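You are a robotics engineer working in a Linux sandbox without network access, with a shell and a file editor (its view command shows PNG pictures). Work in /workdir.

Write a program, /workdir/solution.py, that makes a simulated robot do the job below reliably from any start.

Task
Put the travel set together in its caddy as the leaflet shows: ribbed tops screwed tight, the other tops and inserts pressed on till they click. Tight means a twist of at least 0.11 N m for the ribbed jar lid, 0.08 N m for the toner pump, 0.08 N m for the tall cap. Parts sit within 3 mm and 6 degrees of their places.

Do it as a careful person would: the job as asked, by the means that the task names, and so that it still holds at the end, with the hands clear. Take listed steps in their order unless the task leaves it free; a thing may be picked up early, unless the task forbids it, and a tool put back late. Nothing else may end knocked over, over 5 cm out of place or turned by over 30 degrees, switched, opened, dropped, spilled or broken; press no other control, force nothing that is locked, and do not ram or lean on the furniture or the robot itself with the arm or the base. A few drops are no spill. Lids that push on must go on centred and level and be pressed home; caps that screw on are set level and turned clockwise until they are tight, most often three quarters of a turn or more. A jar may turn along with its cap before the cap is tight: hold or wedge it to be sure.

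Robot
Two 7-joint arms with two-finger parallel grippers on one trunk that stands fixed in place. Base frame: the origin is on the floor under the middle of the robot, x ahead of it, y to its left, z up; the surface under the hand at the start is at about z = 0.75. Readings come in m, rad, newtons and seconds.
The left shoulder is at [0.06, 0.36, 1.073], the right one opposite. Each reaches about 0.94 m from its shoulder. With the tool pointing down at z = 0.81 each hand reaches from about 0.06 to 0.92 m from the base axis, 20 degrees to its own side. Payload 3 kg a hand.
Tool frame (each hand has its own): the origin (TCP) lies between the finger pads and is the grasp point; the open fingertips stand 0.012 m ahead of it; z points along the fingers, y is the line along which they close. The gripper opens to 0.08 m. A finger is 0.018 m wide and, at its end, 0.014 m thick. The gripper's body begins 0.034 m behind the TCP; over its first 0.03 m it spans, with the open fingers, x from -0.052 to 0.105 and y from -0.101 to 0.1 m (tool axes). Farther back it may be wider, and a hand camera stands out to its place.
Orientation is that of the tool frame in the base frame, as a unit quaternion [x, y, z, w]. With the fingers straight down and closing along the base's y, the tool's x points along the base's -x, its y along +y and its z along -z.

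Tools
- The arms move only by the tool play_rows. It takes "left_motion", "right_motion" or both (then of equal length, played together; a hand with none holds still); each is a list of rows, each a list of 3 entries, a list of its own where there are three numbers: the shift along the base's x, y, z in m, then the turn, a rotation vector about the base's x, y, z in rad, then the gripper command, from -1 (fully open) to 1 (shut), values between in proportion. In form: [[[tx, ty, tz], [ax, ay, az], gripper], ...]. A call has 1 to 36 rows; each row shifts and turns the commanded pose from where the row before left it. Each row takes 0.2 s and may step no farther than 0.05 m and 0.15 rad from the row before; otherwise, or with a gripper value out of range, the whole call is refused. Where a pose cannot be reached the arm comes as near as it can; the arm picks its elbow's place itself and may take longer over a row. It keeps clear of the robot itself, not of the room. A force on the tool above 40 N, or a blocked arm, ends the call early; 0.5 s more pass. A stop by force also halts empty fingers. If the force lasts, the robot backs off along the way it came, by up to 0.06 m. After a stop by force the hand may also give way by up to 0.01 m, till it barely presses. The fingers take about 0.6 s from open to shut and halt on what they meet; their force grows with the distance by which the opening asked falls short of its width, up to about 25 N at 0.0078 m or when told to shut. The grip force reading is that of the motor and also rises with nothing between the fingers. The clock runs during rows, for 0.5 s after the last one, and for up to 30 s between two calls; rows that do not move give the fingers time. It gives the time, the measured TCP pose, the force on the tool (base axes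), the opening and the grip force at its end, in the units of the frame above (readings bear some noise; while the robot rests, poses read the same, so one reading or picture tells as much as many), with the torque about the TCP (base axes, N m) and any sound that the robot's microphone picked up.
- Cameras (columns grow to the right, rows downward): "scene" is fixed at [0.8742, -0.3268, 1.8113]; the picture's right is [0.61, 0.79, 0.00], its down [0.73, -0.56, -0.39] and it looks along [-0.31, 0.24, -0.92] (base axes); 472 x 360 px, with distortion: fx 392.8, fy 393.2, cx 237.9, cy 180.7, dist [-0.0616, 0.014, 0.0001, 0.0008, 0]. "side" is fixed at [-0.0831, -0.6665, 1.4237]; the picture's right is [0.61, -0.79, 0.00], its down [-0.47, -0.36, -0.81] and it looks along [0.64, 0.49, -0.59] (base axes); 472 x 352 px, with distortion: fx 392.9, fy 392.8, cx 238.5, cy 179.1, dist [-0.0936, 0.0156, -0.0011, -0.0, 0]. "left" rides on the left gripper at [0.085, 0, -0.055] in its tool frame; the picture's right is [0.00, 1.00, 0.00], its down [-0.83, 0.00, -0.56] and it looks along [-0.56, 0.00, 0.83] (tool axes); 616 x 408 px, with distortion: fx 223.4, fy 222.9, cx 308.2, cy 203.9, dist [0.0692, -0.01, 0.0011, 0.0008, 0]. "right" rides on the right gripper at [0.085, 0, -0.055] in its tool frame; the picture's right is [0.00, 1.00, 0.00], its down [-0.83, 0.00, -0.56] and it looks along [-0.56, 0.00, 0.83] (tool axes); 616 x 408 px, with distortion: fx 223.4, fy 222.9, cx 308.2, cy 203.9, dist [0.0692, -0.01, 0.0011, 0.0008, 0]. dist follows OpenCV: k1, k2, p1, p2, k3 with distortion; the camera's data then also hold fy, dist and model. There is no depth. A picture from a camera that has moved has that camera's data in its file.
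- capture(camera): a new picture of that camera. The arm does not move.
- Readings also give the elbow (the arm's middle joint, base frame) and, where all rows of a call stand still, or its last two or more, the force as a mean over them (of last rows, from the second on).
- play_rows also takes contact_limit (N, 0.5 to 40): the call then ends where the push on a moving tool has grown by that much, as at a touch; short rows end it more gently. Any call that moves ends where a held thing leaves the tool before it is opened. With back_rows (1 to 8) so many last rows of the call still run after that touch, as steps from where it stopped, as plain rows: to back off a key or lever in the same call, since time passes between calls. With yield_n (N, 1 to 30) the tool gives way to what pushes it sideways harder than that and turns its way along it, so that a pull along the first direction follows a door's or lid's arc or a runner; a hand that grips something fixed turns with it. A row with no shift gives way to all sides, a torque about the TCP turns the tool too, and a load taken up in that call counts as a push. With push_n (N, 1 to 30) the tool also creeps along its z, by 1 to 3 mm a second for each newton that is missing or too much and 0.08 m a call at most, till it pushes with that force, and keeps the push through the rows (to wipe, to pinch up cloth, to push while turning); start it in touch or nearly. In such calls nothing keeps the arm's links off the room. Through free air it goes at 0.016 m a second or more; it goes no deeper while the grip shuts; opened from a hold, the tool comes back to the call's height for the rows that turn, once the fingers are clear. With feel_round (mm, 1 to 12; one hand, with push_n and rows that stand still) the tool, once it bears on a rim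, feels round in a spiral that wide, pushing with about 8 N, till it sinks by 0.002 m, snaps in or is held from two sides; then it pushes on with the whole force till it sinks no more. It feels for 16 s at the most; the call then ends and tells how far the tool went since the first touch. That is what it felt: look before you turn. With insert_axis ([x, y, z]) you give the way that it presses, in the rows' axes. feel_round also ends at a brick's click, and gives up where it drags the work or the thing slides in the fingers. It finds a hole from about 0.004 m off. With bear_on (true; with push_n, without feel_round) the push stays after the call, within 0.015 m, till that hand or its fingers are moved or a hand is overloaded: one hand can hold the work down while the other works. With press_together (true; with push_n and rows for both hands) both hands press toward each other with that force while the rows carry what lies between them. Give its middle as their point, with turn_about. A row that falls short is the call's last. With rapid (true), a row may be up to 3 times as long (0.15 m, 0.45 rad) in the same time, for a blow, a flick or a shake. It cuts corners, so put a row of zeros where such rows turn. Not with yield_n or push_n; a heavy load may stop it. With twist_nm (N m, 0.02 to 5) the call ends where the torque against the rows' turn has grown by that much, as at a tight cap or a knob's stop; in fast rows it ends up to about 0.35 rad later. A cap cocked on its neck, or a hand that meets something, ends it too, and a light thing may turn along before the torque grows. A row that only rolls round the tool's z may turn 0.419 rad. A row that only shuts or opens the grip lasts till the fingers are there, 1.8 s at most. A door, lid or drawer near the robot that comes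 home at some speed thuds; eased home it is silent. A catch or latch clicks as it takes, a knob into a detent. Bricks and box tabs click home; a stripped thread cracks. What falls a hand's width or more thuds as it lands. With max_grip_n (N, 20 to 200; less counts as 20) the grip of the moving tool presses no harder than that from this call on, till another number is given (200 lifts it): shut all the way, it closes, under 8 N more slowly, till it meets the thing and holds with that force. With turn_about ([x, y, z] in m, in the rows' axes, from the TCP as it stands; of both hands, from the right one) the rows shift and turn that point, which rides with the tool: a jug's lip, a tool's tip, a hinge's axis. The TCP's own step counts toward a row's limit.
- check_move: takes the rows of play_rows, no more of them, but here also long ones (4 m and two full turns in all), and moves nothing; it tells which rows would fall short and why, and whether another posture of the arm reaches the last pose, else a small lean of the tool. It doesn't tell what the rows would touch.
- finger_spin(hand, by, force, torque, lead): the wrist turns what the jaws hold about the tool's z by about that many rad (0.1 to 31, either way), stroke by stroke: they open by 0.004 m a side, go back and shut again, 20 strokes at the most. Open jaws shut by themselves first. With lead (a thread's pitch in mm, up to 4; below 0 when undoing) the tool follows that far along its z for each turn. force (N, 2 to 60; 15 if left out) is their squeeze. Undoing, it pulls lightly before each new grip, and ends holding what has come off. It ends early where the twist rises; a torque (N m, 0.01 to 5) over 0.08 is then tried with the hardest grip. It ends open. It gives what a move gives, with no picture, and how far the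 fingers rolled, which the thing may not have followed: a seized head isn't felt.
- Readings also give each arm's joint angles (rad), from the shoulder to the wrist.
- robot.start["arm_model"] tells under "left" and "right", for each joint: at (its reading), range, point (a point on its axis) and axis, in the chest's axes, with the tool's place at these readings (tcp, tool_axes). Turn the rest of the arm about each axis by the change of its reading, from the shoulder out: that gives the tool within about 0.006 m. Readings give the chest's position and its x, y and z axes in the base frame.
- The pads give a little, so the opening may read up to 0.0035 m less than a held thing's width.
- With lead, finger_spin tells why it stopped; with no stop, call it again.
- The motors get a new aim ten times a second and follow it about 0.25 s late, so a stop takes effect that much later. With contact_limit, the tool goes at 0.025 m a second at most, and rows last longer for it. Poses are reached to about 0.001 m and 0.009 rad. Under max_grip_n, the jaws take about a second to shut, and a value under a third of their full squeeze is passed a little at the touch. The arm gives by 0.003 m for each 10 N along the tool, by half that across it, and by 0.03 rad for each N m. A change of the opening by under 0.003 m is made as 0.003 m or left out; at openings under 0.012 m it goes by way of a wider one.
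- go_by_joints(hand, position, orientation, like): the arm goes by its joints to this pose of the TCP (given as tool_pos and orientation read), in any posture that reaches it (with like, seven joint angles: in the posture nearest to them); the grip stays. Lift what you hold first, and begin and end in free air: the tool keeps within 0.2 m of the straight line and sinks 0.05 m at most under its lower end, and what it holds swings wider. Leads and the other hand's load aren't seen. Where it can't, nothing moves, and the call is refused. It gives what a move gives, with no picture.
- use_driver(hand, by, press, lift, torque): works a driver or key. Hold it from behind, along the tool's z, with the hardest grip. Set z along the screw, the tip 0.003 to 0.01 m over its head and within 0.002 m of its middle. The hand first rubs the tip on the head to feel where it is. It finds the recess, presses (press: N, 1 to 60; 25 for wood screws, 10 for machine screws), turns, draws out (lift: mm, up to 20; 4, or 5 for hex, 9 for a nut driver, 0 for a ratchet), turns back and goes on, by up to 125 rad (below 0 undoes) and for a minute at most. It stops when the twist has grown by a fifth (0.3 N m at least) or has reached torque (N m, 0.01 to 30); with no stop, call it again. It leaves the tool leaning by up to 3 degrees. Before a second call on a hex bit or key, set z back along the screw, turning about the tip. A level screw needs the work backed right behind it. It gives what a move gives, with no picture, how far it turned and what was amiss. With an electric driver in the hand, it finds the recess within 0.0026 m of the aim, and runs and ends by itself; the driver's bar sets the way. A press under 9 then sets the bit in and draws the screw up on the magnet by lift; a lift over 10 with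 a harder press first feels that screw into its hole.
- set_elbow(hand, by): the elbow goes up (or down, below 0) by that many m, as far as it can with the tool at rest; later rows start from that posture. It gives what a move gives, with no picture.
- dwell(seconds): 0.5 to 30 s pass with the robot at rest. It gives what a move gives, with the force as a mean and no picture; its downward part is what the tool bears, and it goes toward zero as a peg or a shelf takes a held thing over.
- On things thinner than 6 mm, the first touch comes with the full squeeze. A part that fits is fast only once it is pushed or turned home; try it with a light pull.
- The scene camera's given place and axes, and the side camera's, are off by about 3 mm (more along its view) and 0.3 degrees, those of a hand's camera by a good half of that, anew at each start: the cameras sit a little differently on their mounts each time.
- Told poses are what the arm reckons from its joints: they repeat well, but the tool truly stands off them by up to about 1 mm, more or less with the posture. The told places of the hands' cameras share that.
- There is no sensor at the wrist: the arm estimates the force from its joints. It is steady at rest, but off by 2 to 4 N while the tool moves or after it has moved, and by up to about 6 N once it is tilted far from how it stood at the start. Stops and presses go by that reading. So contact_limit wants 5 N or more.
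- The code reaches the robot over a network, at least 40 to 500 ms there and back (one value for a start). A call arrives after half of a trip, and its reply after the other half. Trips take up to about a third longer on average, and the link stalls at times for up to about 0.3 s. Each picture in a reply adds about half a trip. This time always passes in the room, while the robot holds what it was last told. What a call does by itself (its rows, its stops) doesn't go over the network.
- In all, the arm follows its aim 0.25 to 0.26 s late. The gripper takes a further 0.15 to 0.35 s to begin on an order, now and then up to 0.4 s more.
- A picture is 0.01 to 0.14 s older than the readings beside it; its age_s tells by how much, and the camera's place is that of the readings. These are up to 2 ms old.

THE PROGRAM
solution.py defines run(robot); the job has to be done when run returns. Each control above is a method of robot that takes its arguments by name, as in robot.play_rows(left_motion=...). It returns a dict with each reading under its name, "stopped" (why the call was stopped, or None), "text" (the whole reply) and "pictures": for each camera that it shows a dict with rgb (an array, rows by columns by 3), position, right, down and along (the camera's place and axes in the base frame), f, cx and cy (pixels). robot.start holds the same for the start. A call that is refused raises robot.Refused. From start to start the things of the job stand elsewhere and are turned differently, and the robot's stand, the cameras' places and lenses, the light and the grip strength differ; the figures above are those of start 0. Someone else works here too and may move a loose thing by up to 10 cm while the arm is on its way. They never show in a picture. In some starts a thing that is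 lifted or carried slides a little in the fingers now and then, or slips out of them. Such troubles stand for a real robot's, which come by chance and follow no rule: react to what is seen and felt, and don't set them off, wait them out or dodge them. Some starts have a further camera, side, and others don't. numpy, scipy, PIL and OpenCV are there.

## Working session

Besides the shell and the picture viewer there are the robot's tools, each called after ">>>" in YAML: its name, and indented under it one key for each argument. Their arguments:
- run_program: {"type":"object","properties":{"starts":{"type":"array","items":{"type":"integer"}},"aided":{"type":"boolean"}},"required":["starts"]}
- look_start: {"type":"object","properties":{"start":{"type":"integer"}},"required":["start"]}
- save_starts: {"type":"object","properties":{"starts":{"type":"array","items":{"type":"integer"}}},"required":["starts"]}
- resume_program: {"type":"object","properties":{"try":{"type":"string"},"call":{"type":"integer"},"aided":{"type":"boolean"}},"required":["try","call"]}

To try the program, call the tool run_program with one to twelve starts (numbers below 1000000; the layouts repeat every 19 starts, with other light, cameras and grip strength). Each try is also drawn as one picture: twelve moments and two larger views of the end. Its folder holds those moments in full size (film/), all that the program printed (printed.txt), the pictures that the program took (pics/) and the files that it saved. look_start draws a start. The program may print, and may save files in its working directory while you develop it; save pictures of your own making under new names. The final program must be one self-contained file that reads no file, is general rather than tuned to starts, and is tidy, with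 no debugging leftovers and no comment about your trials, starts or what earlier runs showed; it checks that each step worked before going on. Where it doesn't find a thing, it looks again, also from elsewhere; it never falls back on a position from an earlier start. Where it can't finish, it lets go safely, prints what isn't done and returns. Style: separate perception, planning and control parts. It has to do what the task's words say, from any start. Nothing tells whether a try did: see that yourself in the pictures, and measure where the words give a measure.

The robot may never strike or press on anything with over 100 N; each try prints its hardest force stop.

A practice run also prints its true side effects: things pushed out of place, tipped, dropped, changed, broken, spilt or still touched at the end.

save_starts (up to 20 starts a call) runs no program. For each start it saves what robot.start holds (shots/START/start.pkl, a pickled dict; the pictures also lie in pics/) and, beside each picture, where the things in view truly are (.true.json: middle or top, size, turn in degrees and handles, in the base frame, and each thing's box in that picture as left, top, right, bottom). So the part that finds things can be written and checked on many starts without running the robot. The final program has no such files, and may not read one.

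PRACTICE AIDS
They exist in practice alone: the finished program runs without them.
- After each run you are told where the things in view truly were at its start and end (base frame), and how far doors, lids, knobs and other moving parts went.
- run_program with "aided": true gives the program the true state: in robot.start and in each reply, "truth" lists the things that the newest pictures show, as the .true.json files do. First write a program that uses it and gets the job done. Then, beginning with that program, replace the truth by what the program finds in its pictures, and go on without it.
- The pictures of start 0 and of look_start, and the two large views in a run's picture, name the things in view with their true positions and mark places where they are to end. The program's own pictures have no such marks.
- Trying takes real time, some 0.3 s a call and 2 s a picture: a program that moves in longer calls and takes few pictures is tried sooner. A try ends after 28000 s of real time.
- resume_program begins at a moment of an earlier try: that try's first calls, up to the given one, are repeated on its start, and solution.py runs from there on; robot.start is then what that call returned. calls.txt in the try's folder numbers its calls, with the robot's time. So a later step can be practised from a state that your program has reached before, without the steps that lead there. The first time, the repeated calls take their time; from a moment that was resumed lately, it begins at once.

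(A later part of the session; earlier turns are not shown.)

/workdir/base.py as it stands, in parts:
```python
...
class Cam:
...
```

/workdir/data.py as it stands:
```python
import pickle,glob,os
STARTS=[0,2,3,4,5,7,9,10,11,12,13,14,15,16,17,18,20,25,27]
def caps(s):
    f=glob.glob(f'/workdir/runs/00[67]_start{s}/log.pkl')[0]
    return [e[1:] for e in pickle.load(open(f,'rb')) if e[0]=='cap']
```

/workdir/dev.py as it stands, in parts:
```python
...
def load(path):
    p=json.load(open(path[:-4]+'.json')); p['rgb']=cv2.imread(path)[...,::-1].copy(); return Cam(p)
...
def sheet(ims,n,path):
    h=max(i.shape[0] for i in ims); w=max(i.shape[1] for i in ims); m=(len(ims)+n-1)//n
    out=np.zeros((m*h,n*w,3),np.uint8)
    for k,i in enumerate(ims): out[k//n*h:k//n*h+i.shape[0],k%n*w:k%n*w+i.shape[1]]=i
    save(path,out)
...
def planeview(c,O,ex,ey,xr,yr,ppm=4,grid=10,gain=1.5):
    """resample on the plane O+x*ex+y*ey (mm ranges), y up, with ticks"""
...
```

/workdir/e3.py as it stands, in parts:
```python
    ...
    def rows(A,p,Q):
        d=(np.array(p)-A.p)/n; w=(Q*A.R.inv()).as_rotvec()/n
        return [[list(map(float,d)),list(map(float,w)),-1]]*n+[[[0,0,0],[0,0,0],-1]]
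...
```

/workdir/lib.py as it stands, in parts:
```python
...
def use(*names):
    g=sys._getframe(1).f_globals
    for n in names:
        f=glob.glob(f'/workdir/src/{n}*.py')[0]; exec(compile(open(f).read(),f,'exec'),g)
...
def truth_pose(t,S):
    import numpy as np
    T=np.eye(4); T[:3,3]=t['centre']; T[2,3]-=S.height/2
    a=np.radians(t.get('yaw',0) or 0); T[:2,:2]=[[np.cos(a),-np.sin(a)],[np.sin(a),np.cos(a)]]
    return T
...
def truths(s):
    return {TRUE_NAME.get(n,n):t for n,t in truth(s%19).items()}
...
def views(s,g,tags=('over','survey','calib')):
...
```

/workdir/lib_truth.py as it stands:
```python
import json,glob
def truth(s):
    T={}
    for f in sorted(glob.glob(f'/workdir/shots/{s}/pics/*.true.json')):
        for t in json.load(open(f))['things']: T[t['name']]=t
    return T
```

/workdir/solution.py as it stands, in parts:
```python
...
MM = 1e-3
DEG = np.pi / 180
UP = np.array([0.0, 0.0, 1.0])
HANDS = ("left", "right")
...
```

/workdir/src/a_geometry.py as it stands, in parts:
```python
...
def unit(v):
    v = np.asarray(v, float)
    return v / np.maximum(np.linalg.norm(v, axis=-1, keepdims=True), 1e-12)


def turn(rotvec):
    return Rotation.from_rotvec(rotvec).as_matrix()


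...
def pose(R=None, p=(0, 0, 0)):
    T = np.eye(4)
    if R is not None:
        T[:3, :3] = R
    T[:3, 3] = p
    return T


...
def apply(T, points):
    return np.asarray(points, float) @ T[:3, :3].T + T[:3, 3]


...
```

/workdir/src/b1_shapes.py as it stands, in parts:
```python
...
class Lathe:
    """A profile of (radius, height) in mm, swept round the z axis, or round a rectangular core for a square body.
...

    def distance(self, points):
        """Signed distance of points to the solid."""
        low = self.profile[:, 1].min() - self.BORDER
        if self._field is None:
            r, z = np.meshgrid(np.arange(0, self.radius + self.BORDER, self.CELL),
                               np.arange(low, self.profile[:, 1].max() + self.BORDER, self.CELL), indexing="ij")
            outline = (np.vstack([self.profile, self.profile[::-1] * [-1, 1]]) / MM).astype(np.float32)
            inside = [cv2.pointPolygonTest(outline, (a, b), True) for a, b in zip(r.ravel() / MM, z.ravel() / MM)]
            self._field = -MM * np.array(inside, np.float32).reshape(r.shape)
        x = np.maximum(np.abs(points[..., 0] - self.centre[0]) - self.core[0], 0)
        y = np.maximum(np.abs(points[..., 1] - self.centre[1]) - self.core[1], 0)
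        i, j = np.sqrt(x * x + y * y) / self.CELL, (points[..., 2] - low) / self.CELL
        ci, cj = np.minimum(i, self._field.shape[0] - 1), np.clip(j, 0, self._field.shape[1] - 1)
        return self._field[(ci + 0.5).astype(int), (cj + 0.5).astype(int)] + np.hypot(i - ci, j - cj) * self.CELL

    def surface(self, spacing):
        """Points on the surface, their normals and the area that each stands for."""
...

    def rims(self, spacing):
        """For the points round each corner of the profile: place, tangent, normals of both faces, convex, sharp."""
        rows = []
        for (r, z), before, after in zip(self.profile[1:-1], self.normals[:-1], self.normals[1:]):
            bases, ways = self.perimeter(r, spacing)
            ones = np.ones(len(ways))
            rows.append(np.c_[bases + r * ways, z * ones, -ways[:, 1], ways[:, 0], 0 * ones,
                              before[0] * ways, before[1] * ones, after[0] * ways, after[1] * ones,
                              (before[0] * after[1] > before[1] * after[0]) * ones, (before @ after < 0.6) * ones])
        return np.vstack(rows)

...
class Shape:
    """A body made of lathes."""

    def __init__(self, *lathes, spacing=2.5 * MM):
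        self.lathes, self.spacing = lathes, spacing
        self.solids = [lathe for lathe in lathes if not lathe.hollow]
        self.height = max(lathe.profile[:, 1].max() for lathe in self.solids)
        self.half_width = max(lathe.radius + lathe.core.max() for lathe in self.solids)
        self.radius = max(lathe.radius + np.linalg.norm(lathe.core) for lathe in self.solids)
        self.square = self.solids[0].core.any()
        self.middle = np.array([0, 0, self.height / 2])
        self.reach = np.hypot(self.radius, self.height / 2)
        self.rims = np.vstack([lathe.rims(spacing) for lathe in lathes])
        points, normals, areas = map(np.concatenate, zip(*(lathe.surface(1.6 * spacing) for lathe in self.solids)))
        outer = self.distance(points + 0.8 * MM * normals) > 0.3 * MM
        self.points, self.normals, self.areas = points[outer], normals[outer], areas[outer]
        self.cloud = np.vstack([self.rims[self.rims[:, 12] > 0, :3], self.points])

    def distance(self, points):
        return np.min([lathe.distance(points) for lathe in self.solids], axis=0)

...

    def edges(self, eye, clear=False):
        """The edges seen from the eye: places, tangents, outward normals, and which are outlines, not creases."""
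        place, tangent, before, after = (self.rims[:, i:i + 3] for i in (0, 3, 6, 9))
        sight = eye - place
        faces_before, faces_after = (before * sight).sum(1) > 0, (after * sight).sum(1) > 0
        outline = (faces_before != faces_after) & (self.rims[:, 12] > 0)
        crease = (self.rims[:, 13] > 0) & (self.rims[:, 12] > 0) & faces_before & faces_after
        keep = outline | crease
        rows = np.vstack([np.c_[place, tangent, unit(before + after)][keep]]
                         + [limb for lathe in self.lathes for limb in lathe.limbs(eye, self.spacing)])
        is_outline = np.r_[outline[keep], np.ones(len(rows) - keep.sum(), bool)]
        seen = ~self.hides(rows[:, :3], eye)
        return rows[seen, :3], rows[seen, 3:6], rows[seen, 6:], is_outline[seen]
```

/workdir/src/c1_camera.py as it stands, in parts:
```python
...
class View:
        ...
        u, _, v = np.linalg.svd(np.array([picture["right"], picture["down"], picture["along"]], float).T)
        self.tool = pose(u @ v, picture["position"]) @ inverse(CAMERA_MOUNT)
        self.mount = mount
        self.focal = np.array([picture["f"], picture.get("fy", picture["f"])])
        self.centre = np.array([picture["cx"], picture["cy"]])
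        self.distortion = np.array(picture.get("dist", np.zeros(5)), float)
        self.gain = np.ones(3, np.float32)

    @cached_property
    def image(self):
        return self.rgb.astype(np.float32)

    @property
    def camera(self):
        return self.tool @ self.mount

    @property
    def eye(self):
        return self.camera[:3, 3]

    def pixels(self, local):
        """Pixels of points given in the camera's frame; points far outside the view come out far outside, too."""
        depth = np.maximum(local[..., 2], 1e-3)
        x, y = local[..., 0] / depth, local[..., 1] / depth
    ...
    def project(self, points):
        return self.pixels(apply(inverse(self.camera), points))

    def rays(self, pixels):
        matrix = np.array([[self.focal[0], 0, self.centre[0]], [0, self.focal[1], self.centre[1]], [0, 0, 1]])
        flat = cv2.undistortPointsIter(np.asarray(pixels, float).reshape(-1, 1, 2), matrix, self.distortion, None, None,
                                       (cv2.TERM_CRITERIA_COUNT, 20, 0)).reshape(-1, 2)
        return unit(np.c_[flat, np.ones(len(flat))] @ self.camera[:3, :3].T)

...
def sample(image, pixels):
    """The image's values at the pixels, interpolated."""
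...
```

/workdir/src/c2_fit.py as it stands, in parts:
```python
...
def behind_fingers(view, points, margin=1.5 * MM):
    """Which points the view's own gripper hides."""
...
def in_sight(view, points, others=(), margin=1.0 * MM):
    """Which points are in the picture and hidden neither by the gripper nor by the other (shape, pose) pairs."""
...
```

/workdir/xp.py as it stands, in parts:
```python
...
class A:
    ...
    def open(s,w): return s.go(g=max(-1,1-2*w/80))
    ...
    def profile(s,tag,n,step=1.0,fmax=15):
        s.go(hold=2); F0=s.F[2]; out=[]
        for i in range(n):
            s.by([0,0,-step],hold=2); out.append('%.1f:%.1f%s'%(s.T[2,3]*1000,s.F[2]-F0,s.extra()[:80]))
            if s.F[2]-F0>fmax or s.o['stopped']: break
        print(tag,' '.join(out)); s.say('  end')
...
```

View /workdir/tmp/a.png

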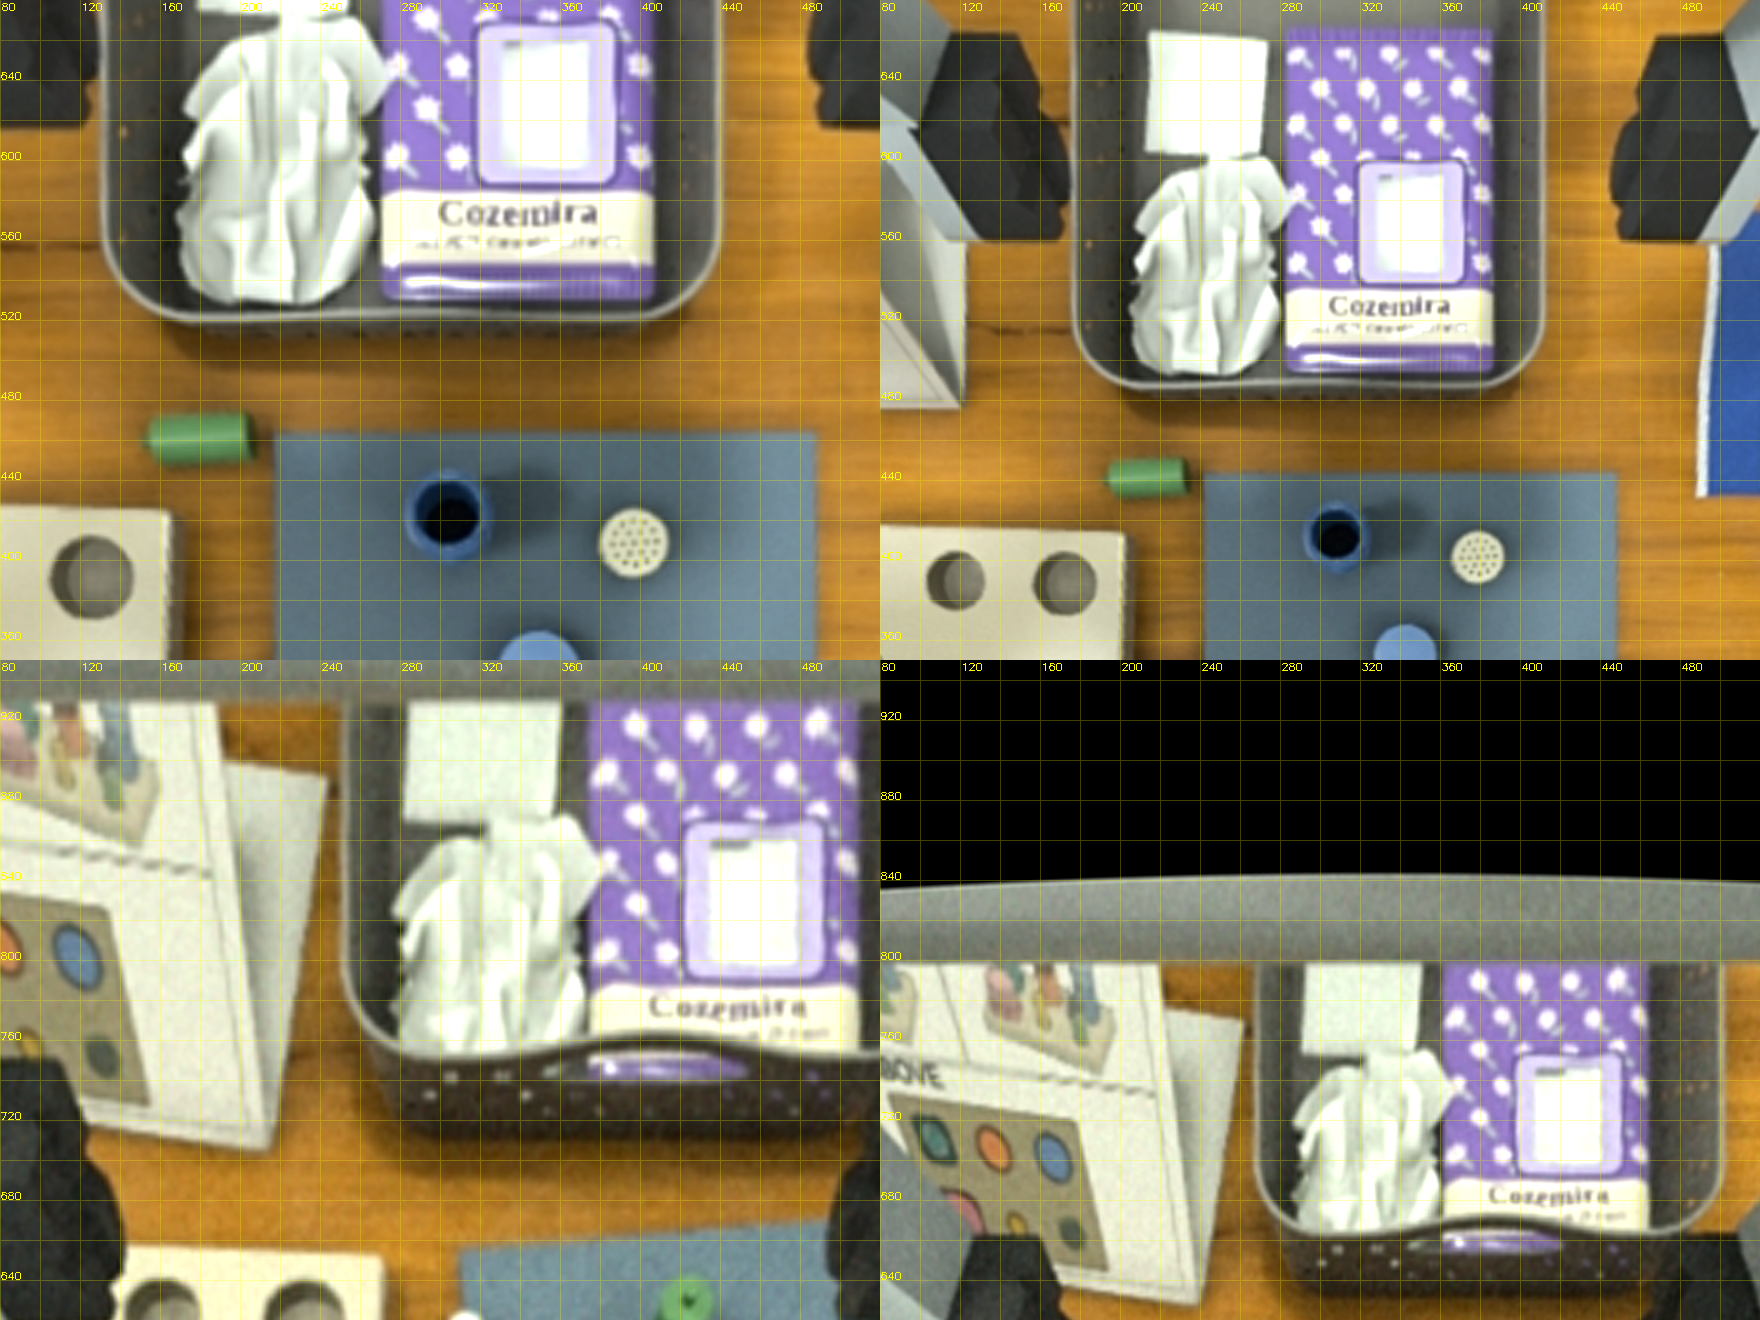

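```bash
cd /workdir && python - <<'E'
s=open('src/b1_shapes.py').read()
s=s.replace('''            ones = np.ones(len(ways))
''','''            ones = np.ones(len(ways))
            sharp = before @ after < 0.6 or (min(abs(before[1]), abs(after[1])) < 0.2 and before @ after < 0.8)
''').replace("(before @ after < 0.6) * ones])","sharp * ones])")
s=s.replace('''    def rims(self, spacing):''','''    def filled(self):
        """The lathe with its bores closed."""
        heights = self.profile[:, 1]
        first, last = np.flatnonzero(heights == heights.min())[-1], heights.argmax()
        wall = [point for point in self.profile[first:last + 1] if point[0] > 0]
        return Lathe(np.array([(0, heights.min()), *wall, (0, heights.max())]) / MM, self.core / MM)

    def rims(self, spacing):''')
s=s.replace('''    """A body made of lathes."""

    def __init__(self, *lathes, spacing=2.5 * MM):
        self.lathes, self.spacing = lathes, spacing
''','''    """A body made of lathes. Its paint lists materials, each with the height in mm up to which it reaches."""

    def __init__(self, *lathes, paint, spacing=2.5 * MM):
        self.lathes, self.paint, self.spacing = lathes, paint, spacing
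''')
s=s.replace('''        points, normals, areas = map(np.concatenate, zip(*(lathe.surface(1.6 * spacing) for lathe in self.solids)))
        outer = self.distance(points + 0.8 * MM * normals) > 0.3 * MM
        self.points, self.normals, self.areas = points[outer], normals[outer], areas[outer]
        self.cloud = np.vstack([self.rims[self.rims[:, 12] > 0, :3], self.points])
''','''        self.points, self.normals, self.areas, self.coats = self.skin(1.6 * spacing)
        self.heart = self.areas @ self.points / self.areas.sum()
        self.cloud = np.vstack([self.rims[self.rims[:, 12] > 0, :3], self.points])

    def skin(self, spacing):
        """Points on the outside, with their normals, the areas that they stand for and their places in the paint."""
        filled = [lathe.filled() for lathe in self.solids]
        points, normals, areas = map(np.concatenate, zip(*(lathe.surface(spacing) for lathe in filled)))
        outer = np.min([lathe.distance(points + 0.8 * MM * normals) for lathe in filled], axis=0) > 0.3 * MM
        coats = np.searchsorted([top for _, top in self.paint[:-1]], points[outer, 2] / MM)
        return points[outer], normals[outer], areas[outer], coats
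''')
s=s.replace('''        return rows[seen, :3], rows[seen, 3:6], rows[seen, 6:], is_outline[seen]

''','''        return rows[seen, :3], rows[seen, 3:6], rows[seen, 6:], is_outline[seen]
''').replace("def edges(self, eye, clear=False)","def edges(self, eye)")
open('src/b1_shapes.py','w').write(s.rstrip('\n')+'\n')
E
cat > src/b2_parts.py <<'E'


def cap(radius, height, bore, depth, bevel=0.8, dome=0.0):
    """A cap that is open below, with a bevelled and perhaps domed top."""
    crown = [(0.5 * radius, height - 0.25 * dome)] if dome else []
    return Lathe([(0, depth), (bore, depth), (bore, 0), (radius, 0), (radius, height - dome - bevel),
                  (radius - bevel, height - dome), *crown, (0, height)])


def body(half, corner, height, foot, shoulder):
    """A round or square body with a bevelled foot and shoulder."""
    return Lathe([(0, 0), (corner - foot, 0), (corner, foot), (corner, height - shoulder), (corner - shoulder, height),
                  (0, height)], core=(half - corner, half - corner))


def tube(foot, top, radius, bore, floor):
    return Lathe([(0, foot), (radius, foot), (radius, top), (bore, top), (bore, floor), (0, floor)])


def rod(foot, top, radius):
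    return Lathe([(0, foot), (radius, foot), (radius, top), (0, top)])


def painted(material, *lathes, **more):
    return Shape(*lathes, paint=[(material, None)], **more)


TABLE = 0.75
MAT = 0.756
WELL_FLOOR = 6 * MM
WELLS = {"toner bottle": (-68, 34, 9.0, 9.75), "roller bottle": (0, 34, 18.3, 0), "talc shaker": (68, 34, 19.75, 0),
         "square jar": (-68, -34, 11.5, 13.3), "lip balm": (0, -34, 10.75, 0), "brush handle": (68, -34, 12.75, 0)}

SHAPES = {
    "caddy": painted("cream", Lathe([(0, 0), (4, 0), (4, 21), (1.5, 24), (0, 24)], core=(101, 64)),
                     *(Lathe([(r + 3, 24), (r, 24), (r, 6)], (c, c), (x, y), hollow=True) for x, y, r, c in WELLS.values()),
                     spacing=4 * MM),
    "leaflet": painted("paper", Lathe([(0, 0), (1, 0), (1, 298), (0, 298)], core=(0.01, 208)), spacing=10 * MM),
    "basket": Shape(Lathe([(0, 0), (30, 0), (40, 64), (0, 64)], core=(125, 92)), paint=[("wicker", 63), ("wares", None)],
                    spacing=10 * MM),
    "pump stand": painted("slate", tube(0, 60, 11, 4.5, 5)),
    "square jar": painted("maroon", body(24, 9, 30, 2, 2), tube(30, 41, 19.5, 17.5, 30.5)),
    "toner bottle": painted("teal", body(18, 8, 72, 2, 3), tube(72, 84, 9, 7.3, 72.5)),
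    "jar lid": painted("pink", cap(24, 23, 21, 20, 1, 1.5)),
    "talc shaker": painted("navy", body(19, 19, 56, 2, 2), tube(56, 66, 15.3, 13.3, 56.5)),
    "roller bottle": painted("orange", body(17.5, 17.5, 54, 2, 2), tube(54, 65, 13, 11, 54.5)),
    "tall cap": painted("peach", cap(17.5, 37, 15, 33, 1, 1.5)),
    "talc cap": painted("sky", cap(18.6, 22, 16.3, 20, 0.8, 1)),
    "cream refill": Shape(body(16.5, 16.5, 47, 1.5, 0.3), paint=[("white", 46.9), ("pink", None)]),
    "brush handle": painted("green", body(12, 12, 45.5, 2, 1), rod(45.5, 54, 2.7)),
    "brush head": Shape(tube(0, 9, 15.7, 3, 8.5), rod(9, 13.5, 13.6), rod(13.5, 25, 11.5),
                        paint=[("green", 13.6), ("bristle", None)]),
    "lip balm": Shape(body(10, 10, 32, 1.5, 0.8), rod(32, 45.5, 7.7), rod(45.5, 50, 6.2),
                      paint=[("yellow", 45.6), ("wax", None)]),
    "toner pump": painted("white", Lathe([(0, 0), (2, 0), (2, 42), (4.7, 47), (4.7, 57), (13.5, 57), (13.5, 74), (11, 74),
                                          (11, 79), (2.5, 79), (2.5, 89), (0, 89)])),
    "sifter": painted("cream", rod(0, 6, 12.8), rod(6, 16, 15.5)),
    "balm cap": painted("yellow", cap(10.5, 23, 8.5, 21), spacing=2 * MM),
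    "pump button": painted("teal", cap(8.75, 14, 2.7, 9, 0.6, 0.6), spacing=2 * MM),
    "roller ball": painted("white", Lathe([(10 * np.sin(a) * (0 < a < 3.1), 10 - 10 * np.cos(a)) for a in np.linspace(0, np.pi, 15)]),
                           spacing=2 * MM),
    "ball holder": painted("grey", rod(0, 7.5, 10.3), tube(7.5, 20.5, 13, 10.6, 10)),
    "wide cover": Shape(cap(16, 23, 14.6, 21.5, 0.5), paint=[("haze", 22.9), ("frost", None)]),
    "narrow cover": Shape(cap(13.3, 25, 12.1, 23.8, 0.5), paint=[("haze", 24.9), ("frost", None)]),
}
E
cat > t_col0.py <<'E'
# first colour samples, from the true places of upright parts
from lib import *
use('a_','b1','b2','b3','c1','c2')
from collections import defaultdict
MAT_RGB=np.array([88,102,105.])
def gain_of(V):
    im=np.vstack([cv2.blur(v.rgb,(3,3))[20:260:4,::4].reshape(-1,3) for v in V]).astype(float); r,g,b=np.log(im+4).T
    wood=np.median(g[(r-g>0.25)&(g-b>0.6)])
    m=(b-r>0.03)&(b-r<0.5)&(g-r>0.03)&(np.abs(b-g)<0.2)&(np.abs(g-wood)<0.35)
    return (MAT_RGB/np.median(im[m],0)).astype(np.float32)
def tones(rgb):
    c=np.log(rgb+8); return np.stack([c[...,0]-c[...,1],c[...,2]-c[...,1],c.mean(-1)],-1)
D=defaultdict(list)
for s in STARTS:
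    V=views(s,globals(),('over','survey'))
    for h in HANDS:
        W=[v for v in V if v.hand==h]; g=gain_of(W)
        for v in W: v.gain=g
    TT=truths(s); P={n:truth_pose(t,SHAPES[n]) for n,t in TT.items() if t['tilt']==0}
    if s==0:
        for n,p in {'sifter':(0.486,-0.462,.756),'brush head':(0.492,-0.530,.756),'talc cap':(0.565,-0.486,.756),'pump stand':(0.625,0.218,0.756)}.items(): P[n]=pose(None,p)
        c=np.array([0.739,-0.005,0.753]); P['leaflet']=pose(turn(-8.5*DEG*UP)@turn([0,31*DEG,0]),c); P['basket']=pose(None,[0.868,-0.385,0.75])
    for v in V:
        f=tones(v.image*v.gain)
        for n,T in P.items():
            S=SHAPES[n]; X=apply(T,S.points); N=S.normals@T[:3,:3].T; cs=(N*unit(v.eye-X)).sum(1)
            ok=(cs>0.45)&(np.random.rand(len(cs))<cs*S.areas/S.areas.max())
            if not ok.any(): continue
            ok[ok]=in_sight(v,X[ok],[(SHAPES[m],U) for m,U in P.items() if m!=n])
            for k,(m,_) in enumerate(S.paint): D[m].append(sample(f,v.project(X[ok&(S.coats==k)])))
        im=v.image[20:260:8,::8].reshape(-1,3)*v.gain; t=tones(im)
        D['wood'].append(t[(t[:,0]>0.22)&(t[:,0]<0.55)&(t[:,1]<-0.45)]); D['mat'].append(t[(t[:,0]<-0.04)&(t[:,0]>-0.3)&(np.abs(t[:,1]-0.04)<0.12)])
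pickle.dump(dict(D),open('tmp/col0.pkl','wb'))
E
time python t_col0.py && cat > t_colplot.py <<'E'
from lib import *
D=pickle.load(open(sys.argv[1],'rb')); ims=[]
for m,L in D.items():
    X=np.vstack(L); im=np.zeros((200,400,3),np.uint8)
    for k,(a,b,ra,rb) in enumerate(((0,1,(-1.3,1.3),(-1.5,1.1)),(2,0,(2.5,5.7),(-1.3,1.3)))):
        for Y,ch in ((np.vstack(D['wood']+D['mat']),2),(X,0)):
            H=np.histogram2d(Y[:,b],Y[:,a],200,(rb,ra))[0][::-1]; im[:,k*200:k*200+200,ch]=255*(H/max(H.max(),1))**0.35
    im[...,1]=im[...,0]; cv2.putText(im,'%s %d'%(m,len(X)),(2,14),0,0.5,(255,255,255),1); im[:,-1]=128; im[-1]=128; ims.append(im)
sheet(ims,4,'tmp/a.png')
E
python t_colplot.py tmp/col0.pkl
```

```text
real	0m6.834s
user	0m5.584s
sys	0m1.226s
```

View /workdir/tmp/a.png

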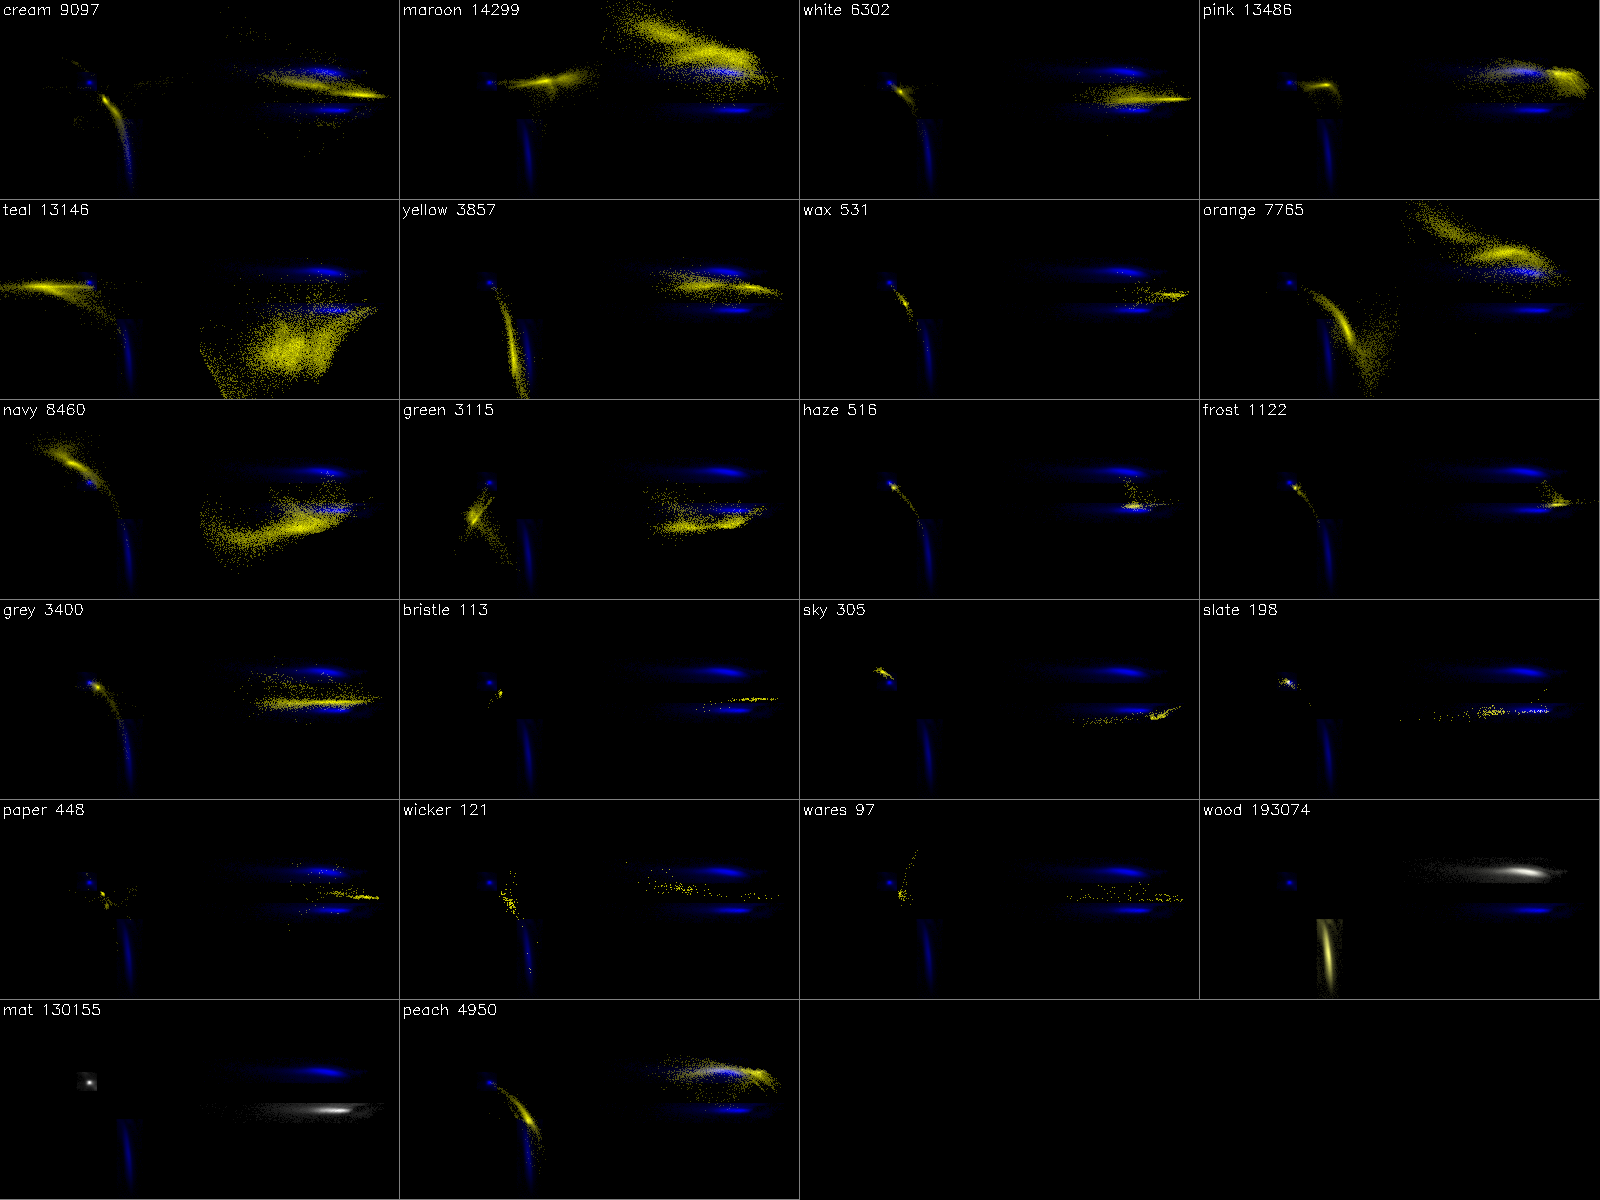

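```bash
cd /workdir && cat > t.py <<'E'
from lib import *
from dev import planeview, Cam, ortho
ims=[]
for s in (3,10):
    C=caps(s); 
    for h,tag,o,p in C:
        if tag=='over':
            c=Cam(p); ims.append(planeview(c,[0,0,0.756],[0,-1,0],[1,0,0],(-440,-60) if h=='left' else (120,500),(340,680),ppm=2,grid=10,gain=1.2))
sheet(ims,2,'tmp/a.png')
E
python t.py
```

```text
(no output)
```

View /workdir/tmp/a.png

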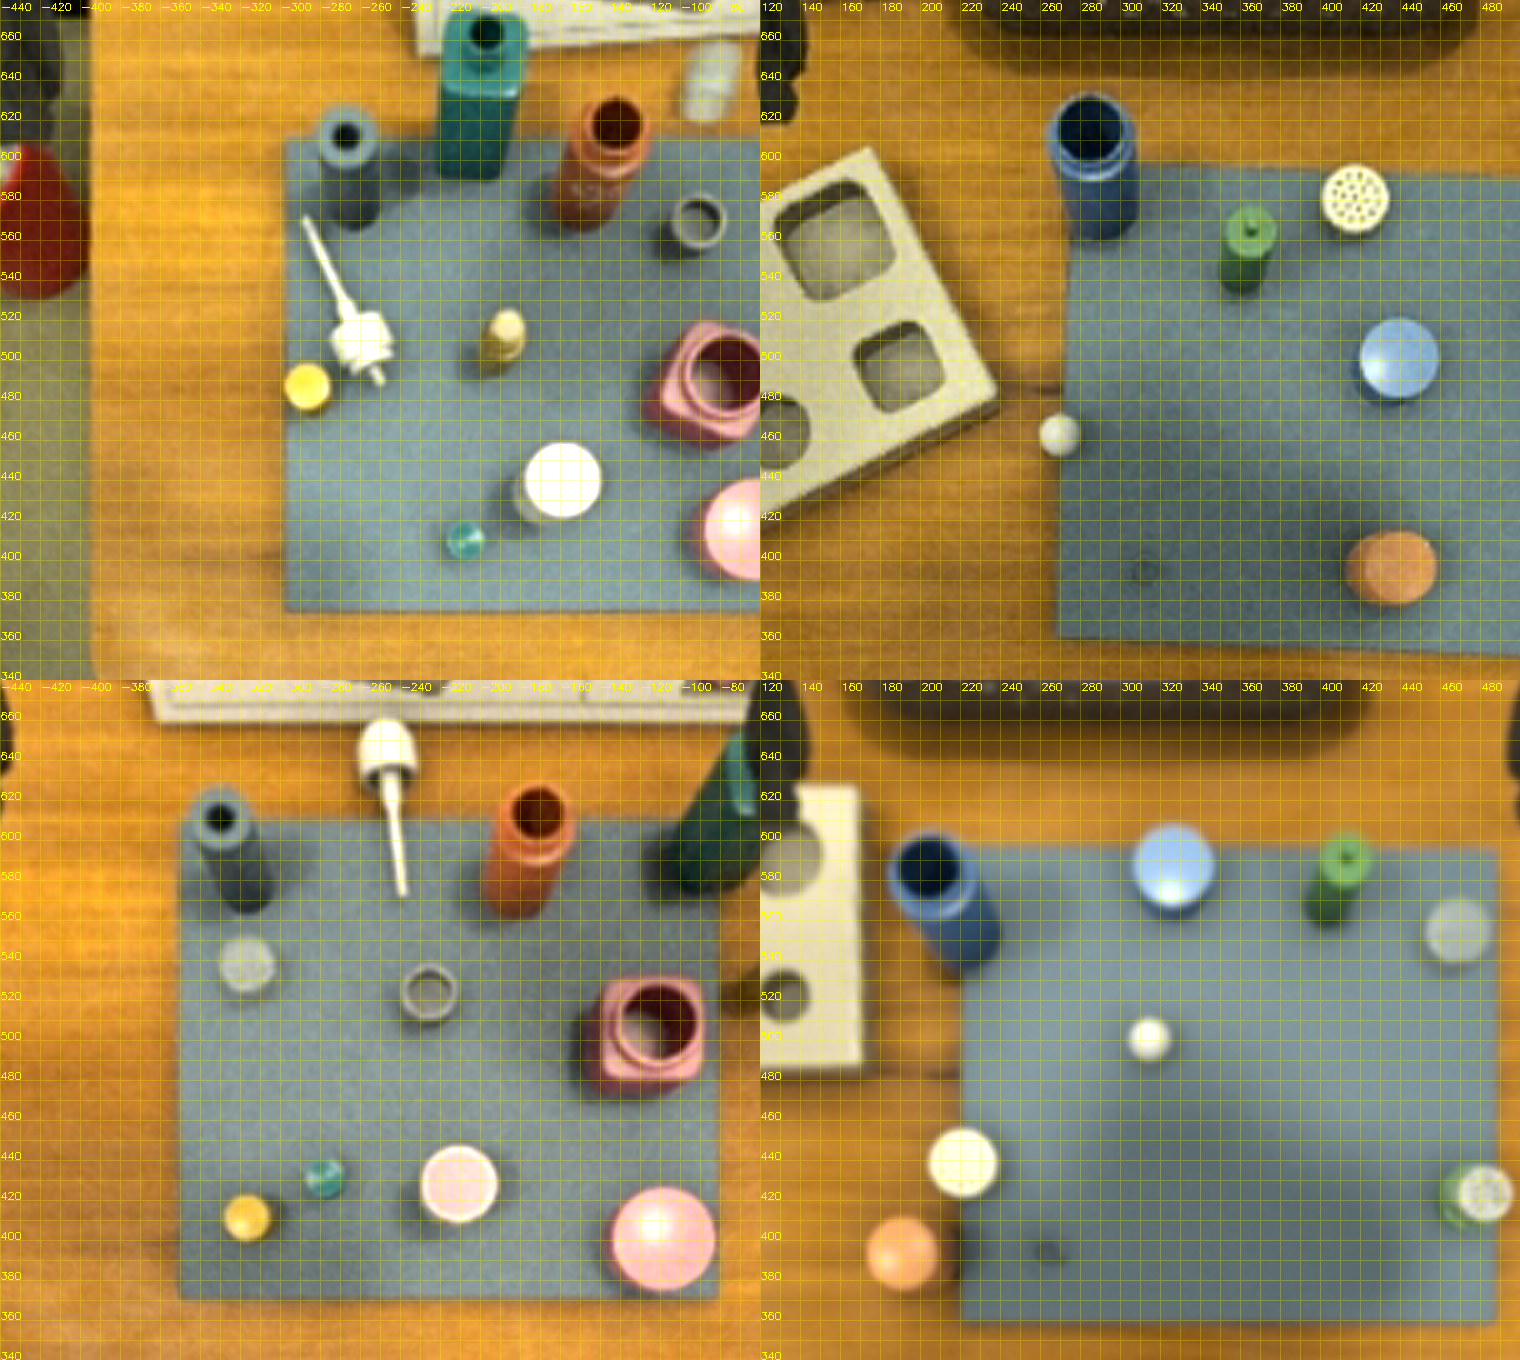

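```bash
cd /workdir && python - <<'E'
s=open('src/b2_parts.py').read()
s=s.replace('''    "pump stand": painted("slate", tube(0, 60, 11, 4.5, 5)),
''','''    "mat": painted("mat", Lathe([(0, 0), (1, 0), (1, 6), (0, 6)], core=(119, 134)), spacing=8 * MM),
    "pump stand": painted("mat", tube(0, 57, 13, 6, 5)),
''')
open('src/b2_parts.py','w').write(s)
s=open('src/c1_camera.py').read()
s=s.replace('''    @property
    def camera(self):''','''    @cached_property
    def tones(self):
        """Redness, blueness and brightness of each pixel, on a logarithmic scale."""
        logs = cv2.log(cv2.GaussianBlur(self.image, (3, 3), 0.6) * self.gain + 8)
        return cv2.transform(logs, np.array([[1, -1, 0], [0, -1, 1], [1 / 3, 1 / 3, 1 / 3]]))

    @property
    def camera(self):''')
open('src/c1_camera.py','w').write(s)
E
cat > t_colfit.py <<'E'
from lib import *
D=pickle.load(open(sys.argv[1],'rb')); out=[]; NU=5
K={'haze':2,'frost':2,'wares':2,'peach':2,'yellow':2,'orange':2,'cream':2,'grey':2,'white':2,'wood':2,'mat':2,'pink':2,'green':2}
rng=np.random.default_rng(0)
for m,L in D.items():
    if m=='slate': continue
    X=np.vstack(L).astype(float); X=X[rng.permutation(len(X))[:20000]]; k=K.get(m,1)
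    key=X[:,1] if m in('haze','frost','wares') else X[:,2]
    g=(key>np.quantile(key,0.25 if m in('haze','frost') else 0.5)).astype(int) if k==2 else np.zeros(len(X),int); W=np.eye(k)[g]; U=np.ones_like(W)
    for it in range(30):
        P=[];C=[]
        for j in range(k):
            w=W[:,j]*U[:,j]; mu=w@X/w.sum(); S=((X-mu).T*w)@(X-mu)/W[:,j].sum()+np.diag([0.012,0.015,0.08])**2
            d=np.einsum('ni,ij,nj->n',X-mu,np.linalg.inv(S),X-mu); U[:,j]=(NU+3)/(NU+d); P.append(W[:,j].mean()*(1+d/NU)**-4/np.sqrt(np.linalg.det(S))); C.append((mu,S))
        P=np.array(P).T; W=P/(P.sum(1,keepdims=True)+1e-3)
    rows=[]
    for mu,S in C:
        sd=np.sqrt(np.diag(S)); R=S/np.outer(sd,sd); rows.append(tuple(int(round(100*x)) for x in (*mu,*sd,R[0,1],R[0,2],R[1,2])))
    out.append('    "%s": %s,'%(m,rows))
open('src/b4_colours.py','w').write('''

# The look of each material as one or two clouds of tones (redness, blueness, brightness), all in hundredths:
# their middle, their spreads, and the correlations red-blue, red-bright and blue-bright.
MATERIALS = {
'''+'\n'.join(sorted(out))+'\n}\n')
E
python t_colfit.py tmp/col0.pkl; cat src/b4_colours.py
cat > src/c3_search.py <<'E'


MAT_COLOUR = np.array([88.0, 102.0, 105.0])
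STRAY = 0.05


def colour_gain(views):
    """The factors that bring a camera's colours to those of the table of materials, judged by the mat."""
    colours = np.vstack([cv2.blur(view.rgb, (3, 3))[20:260:4, ::4].reshape(-1, 3) for view in views]).astype(float)
    r, g, b = np.log(colours + 4).T
    wood = np.median(g[(r - g > 0.25) & (g - b > 0.6)])
    mat = (b - r > 0.03) & (b - r < 0.5) & (g - r > 0.03) & (np.abs(b - g) < 0.2) & (np.abs(g - wood) < 0.35)
    return (MAT_COLOUR / np.median(colours[mat], 0)).astype(np.float32)


def likeness(tones, material):
    """The density of the material's tones at each pixel's tone."""
    total = 0
    for cloud in np.array(MATERIALS[material]) / 100:
        (a, b, c), spread = cloud[6:], cloud[3:6]
        whiten = np.linalg.inv(np.linalg.cholesky(np.array([[1, a, b], [a, 1, c], [b, c, 1]]) * np.outer(spread, spread)))
        squares = cv2.transform(tones, np.c_[whiten, -whiten @ cloud[:3]]) ** 2
        fall = 1 + cv2.transform(squares, np.full((1, 3), 0.2))
        total = total + np.float32(0.07 * np.linalg.det(whiten) / len(MATERIALS[material])) / (fall * fall) ** 2
    return total


class Evidence:
    """What some pictures say about where a thing is, beyond what the table and the known things explain."""

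    def __init__(self, views, ground=("wood", "mat")):
        self.views = views
        self.ground = [STRAY + sum(likeness(view.tones, material) for material in ground) for view in views]
        self.depth = [self.open_depth(view) for view in views]

    @staticmethod
    def open_depth(view):
        rows, columns = view.rgb.shape[:2]
        grid = np.dstack(np.meshgrid(np.arange(4, columns, 8), np.arange(4, rows, 8)))
        covered = behind_fingers(view, view.eye + view.rays(grid)).reshape(grid.shape[:2])
        depth = cv2.resize(np.where(covered, 0, 9).astype(np.float32), (columns, rows), interpolation=cv2.INTER_NEAREST)
        depth[:4] = depth[-1] = depth[:, 0] = depth[:, -1] = 0
        return depth

    def explain(self, shape, T):
        """Takes a known thing into account: its colours are expected where it is, and it hides what is behind it."""
        cloud = apply(T, shape.cloud)
        for view, ground, depth in zip(self.views, self.ground, self.depth):
            ahead = (cloud - view.eye) @ view.camera[:3, 2] > 10 * MM
            if ahead.sum() < 3:
                continue
            outline = cv2.convexHull(np.round(view.project(cloud[ahead])).astype(np.int32))
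            inside = cv2.dilate(cv2.fillConvexPoly(np.zeros(depth.shape, np.uint8), outline, 1), np.ones((3, 3))) > 0
            if inside.any():
                ground[inside] += 2 * sum(likeness(view.tones[inside][None], material)[0] for material, _ in shape.paint)
                away = np.linalg.norm(apply(T, shape.heart) - view.eye) + max(0.0, 2 * (shape.reach - 50 * MM))
                depth[inside] = np.minimum(depth[inside], away + 0.5 * shape.half_width)

    def votes(self, shape):
        """For each view and material of the shape: from -1 (ground) to 1 (that material) for each pixel."""
        found = [np.array([likeness(view.tones, material) for material, _ in shape.paint]) for view in self.views]
        return [(own - ground) / (own + ground) for own, ground in zip(found, self.ground)]

    def lookup(self, k, points):
        """The pixels of points in view k, whether they are in sight, and the unit vectors to its eye."""
        view, depth = self.views[k], self.depth[k]
        pixels = (view.project(points) + 0.5).astype(np.int32)
        u, v = np.clip(pixels[..., 0], 0, depth.shape[1] - 1), np.clip(pixels[..., 1], 0, depth.shape[0] - 1)
        sight = view.eye - points
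        away = np.sqrt(np.einsum("...i,...i", sight, sight))
        return u, v, away < depth[v, u], sight / away[..., None]

    def score(self, shape, votes, R, hearts):
        """For poses given by axes and hearts: the votes summed over the outline's area, and that area in sight.

        Both are means over the views, in units of the shape's mean outline area."""
        points, normals, areas, coats = shape.sparse_skin
        turns = R.transpose(0, 2, 1)
        points, normals = hearts[:, None] + (points - shape.heart) @ turns, normals @ turns
        total, seen = 0, 0
        for k, vote in enumerate(votes):
            u, v, visible, sight = self.lookup(k, points)
            weights = np.maximum(np.einsum("npi,npi->np", normals, sight), 0) * visible * areas
            total, seen = total + (weights * vote[coats, v, u]).sum(1), seen + weights.sum(1)
        scale = 4 / areas.sum() / len(votes)
        return total * scale, seen * scale

    def spots(self, shape, votes, area, heights, count):
        """The places within the area (lower and upper corner) where the shape's colours gather most."""
        cell = max(4 * MM, shape.half_width / 12)
        grid = np.dstack(np.meshgrid(*(np.arange(low, high, cell) for low, high in zip(*area)), indexing="ij"))
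        size = 2 * int(0.7 * shape.half_width / cell) + 1
        best = np.full(grid.shape[:2], -1.0)
        for height in heights:
            total, seen = 0, 0
            for k, vote in enumerate(votes):
                u, v, visible, _ = self.lookup(k, np.dstack([grid, np.full(grid.shape[:2], height)]))
                total, seen = total + vote[:, v, u].max(0) * visible, seen + visible
            best = np.maximum(best, cv2.blur(total / (seen + 0.25 * len(votes)), (size, size)))
        found = []
        while len(found) < count and best.max() > (max(0.4 * found[0][0], 0.02) if found else -0.5):
            peak = np.unravel_index(best.argmax(), best.shape)
            found.append((best[peak], grid[peak]))
            best[np.linalg.norm(grid - grid[peak], axis=2) < 1.2 * shape.reach] = -1
        return [place for _, place in found]


def resting_heights(shape, R):
    """How high the shape's heart is above its lowest point, for each of the axes R."""
    return -(R[:, 2] @ (shape.cloud - shape.heart).T).min(1)


def climb(evidence, shape, votes, R, places, floors, free, random):
    """Improves poses by trial and error, keeping ever fewer of them. Each rests with its lowest point on its floor."""
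    floors = np.array(floors)
    low, high = (floors - 3 * MM, floors + 3 * MM) if free else (floors, floors)
    places = np.c_[places, floors]
    for keep, trials, reach in ((120, 3, 1.0), (40, 6, 1.0), (20, 10, 0.7), (12, 12, 0.5), (8, 16, 0.3), (6, 16, 0.2), (6, 16, 0.12)):
        if free:
            trials, twists = trials, [0.25, 0.25, 0.35]
        else:
            trials, twists = 3 * trials, [0, 0, 0.12]
        n = min(keep, len(R))
        noise = random.normal(size=(n, trials, 6)) * reach * (np.arange(trials) > 0)[:, None]
        new_R = turn((noise[..., 3:] * twists).reshape(-1, 3)) @ np.repeat(R[:n], trials, 0)
        new_places = places[:n, None] + noise[..., :3] * [0.2 * shape.reach, 0.2 * shape.reach, 4 * MM]
        new_places[..., 2] = np.clip(new_places[..., 2], low[:n, None], high[:n, None])
        new_places = new_places.reshape(-1, 3)
        scores = evidence.score(shape, votes, new_R, new_places + np.outer(resting_heights(shape, new_R), UP))[0].reshape(n, trials)
        order = np.argsort(-scores.max(1))
        chosen = (np.arange(n) * trials + scores.argmax(1))[order]
        R, places, low, high = new_R[chosen], new_places[chosen], low[order], high[order]
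    hearts = places + np.outer(resting_heights(shape, R), UP)
    return [pose(axes, heart - axes @ shape.heart) for axes, heart in zip(R, hearts)]
E
python - <<'E'
s=open('/workdir/src/b1_shapes.py').read()
s=s.replace('''    def distance(self, points):
        return np.min(''','''    @cached_property
    def sparse_skin(self):
        return self.skin(np.sqrt(self.areas.sum() / (150 if self.reach < 0.1 else 500)))

    def distance(self, points):
        return np.min(''')
open('/workdir/src/b1_shapes.py','w').write(s)
E
```

```text
# The look of each material as one or two clouds of tones (redness, blueness, brightness), all in hundredths:
# their middle, their spreads, and the correlations red-blue, red-bright and blue-bright.
MATERIALS = {
    "bristle": [(1, -12, 494, 2, 3, 23, 35, 42, 53)],
    "cream": [(21, -38, 427, 5, 9, 28, -79, -52, 37), (7, -21, 506, 3, 3, 18, -56, -35, 45)],
    "frost": [(2, -13, 501, 6, 7, 12, -89, -46, 49), (-6, -4, 502, 2, 2, 12, -11, 27, -7)],
    "green": [(-32, -44, 386, 8, 10, 20, -74, 3, -3), (-31, -43, 456, 5, 8, 21, 82, 59, 49)],
    "grey": [(18, -30, 414, 7, 15, 42, -87, -45, 34), (-3, -3, 445, 3, 3, 41, -35, 24, 1)],
    "haze": [(11, -25, 467, 8, 11, 16, -95, -57, 54), (-8, -4, 466, 2, 2, 13, -22, 17, 4)],
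    "maroon": [(62, 4, 420, 17, 4, 48, 49, -77, -39)],
    "mat": [(-9, -2, 437, 4, 4, 43, -65, 42, -29), (-13, 3, 465, 2, 2, 17, -7, -3, 9)],
    "navy": [(-34, 27, 402, 12, 8, 41, -88, 64, -64)],
    "orange": [(93, -89, 325, 11, 21, 24, 37, -68, -55), (59, -56, 422, 8, 13, 28, -88, -36, 31)],
    "paper": [(4, -14, 507, 3, 6, 22, -69, -50, 69)],
    "peach": [(38, -45, 425, 5, 8, 26, -87, 37, -30), (34, -42, 495, 5, 7, 17, -84, -36, 29)],
    "pink": [(37, -2, 427, 6, 4, 24, -57, 48, -24), (31, -1, 512, 6, 2, 16, 27, -37, -3)],
    "sky": [(-21, 16, 495, 4, 3, 30, -65, 62, -43)],
    "teal": [(-64, -5, 405, 19, 5, 40, -36, 47, 8)],
    "wares": [(2, -13, 487, 3, 4, 48, -28, -31, 61), (13, 22, 471, 6, 15, 38, 92, -39, -28)],
    "wax": [(6, -24, 522, 3, 5, 19, -77, 8, 1)],
    "white": [(3, -11, 456, 6, 5, 21, -73, 13, -22), (1, -9, 509, 2, 2, 28, -24, 14, 11)],
    "wicker": [(13, -24, 392, 5, 9, 42, -60, -74, 66)],
    "wood": [(37, -92, 436, 3, 14, 23, -59, -6, 3), (36, -89, 452, 3, 14, 16, -56, -32, 27)],
    "yellow": [(19, -95, 413, 6, 22, 23, -84, -12, 15), (16, -84, 492, 3, 22, 18, -70, -44, 39)],
}
```

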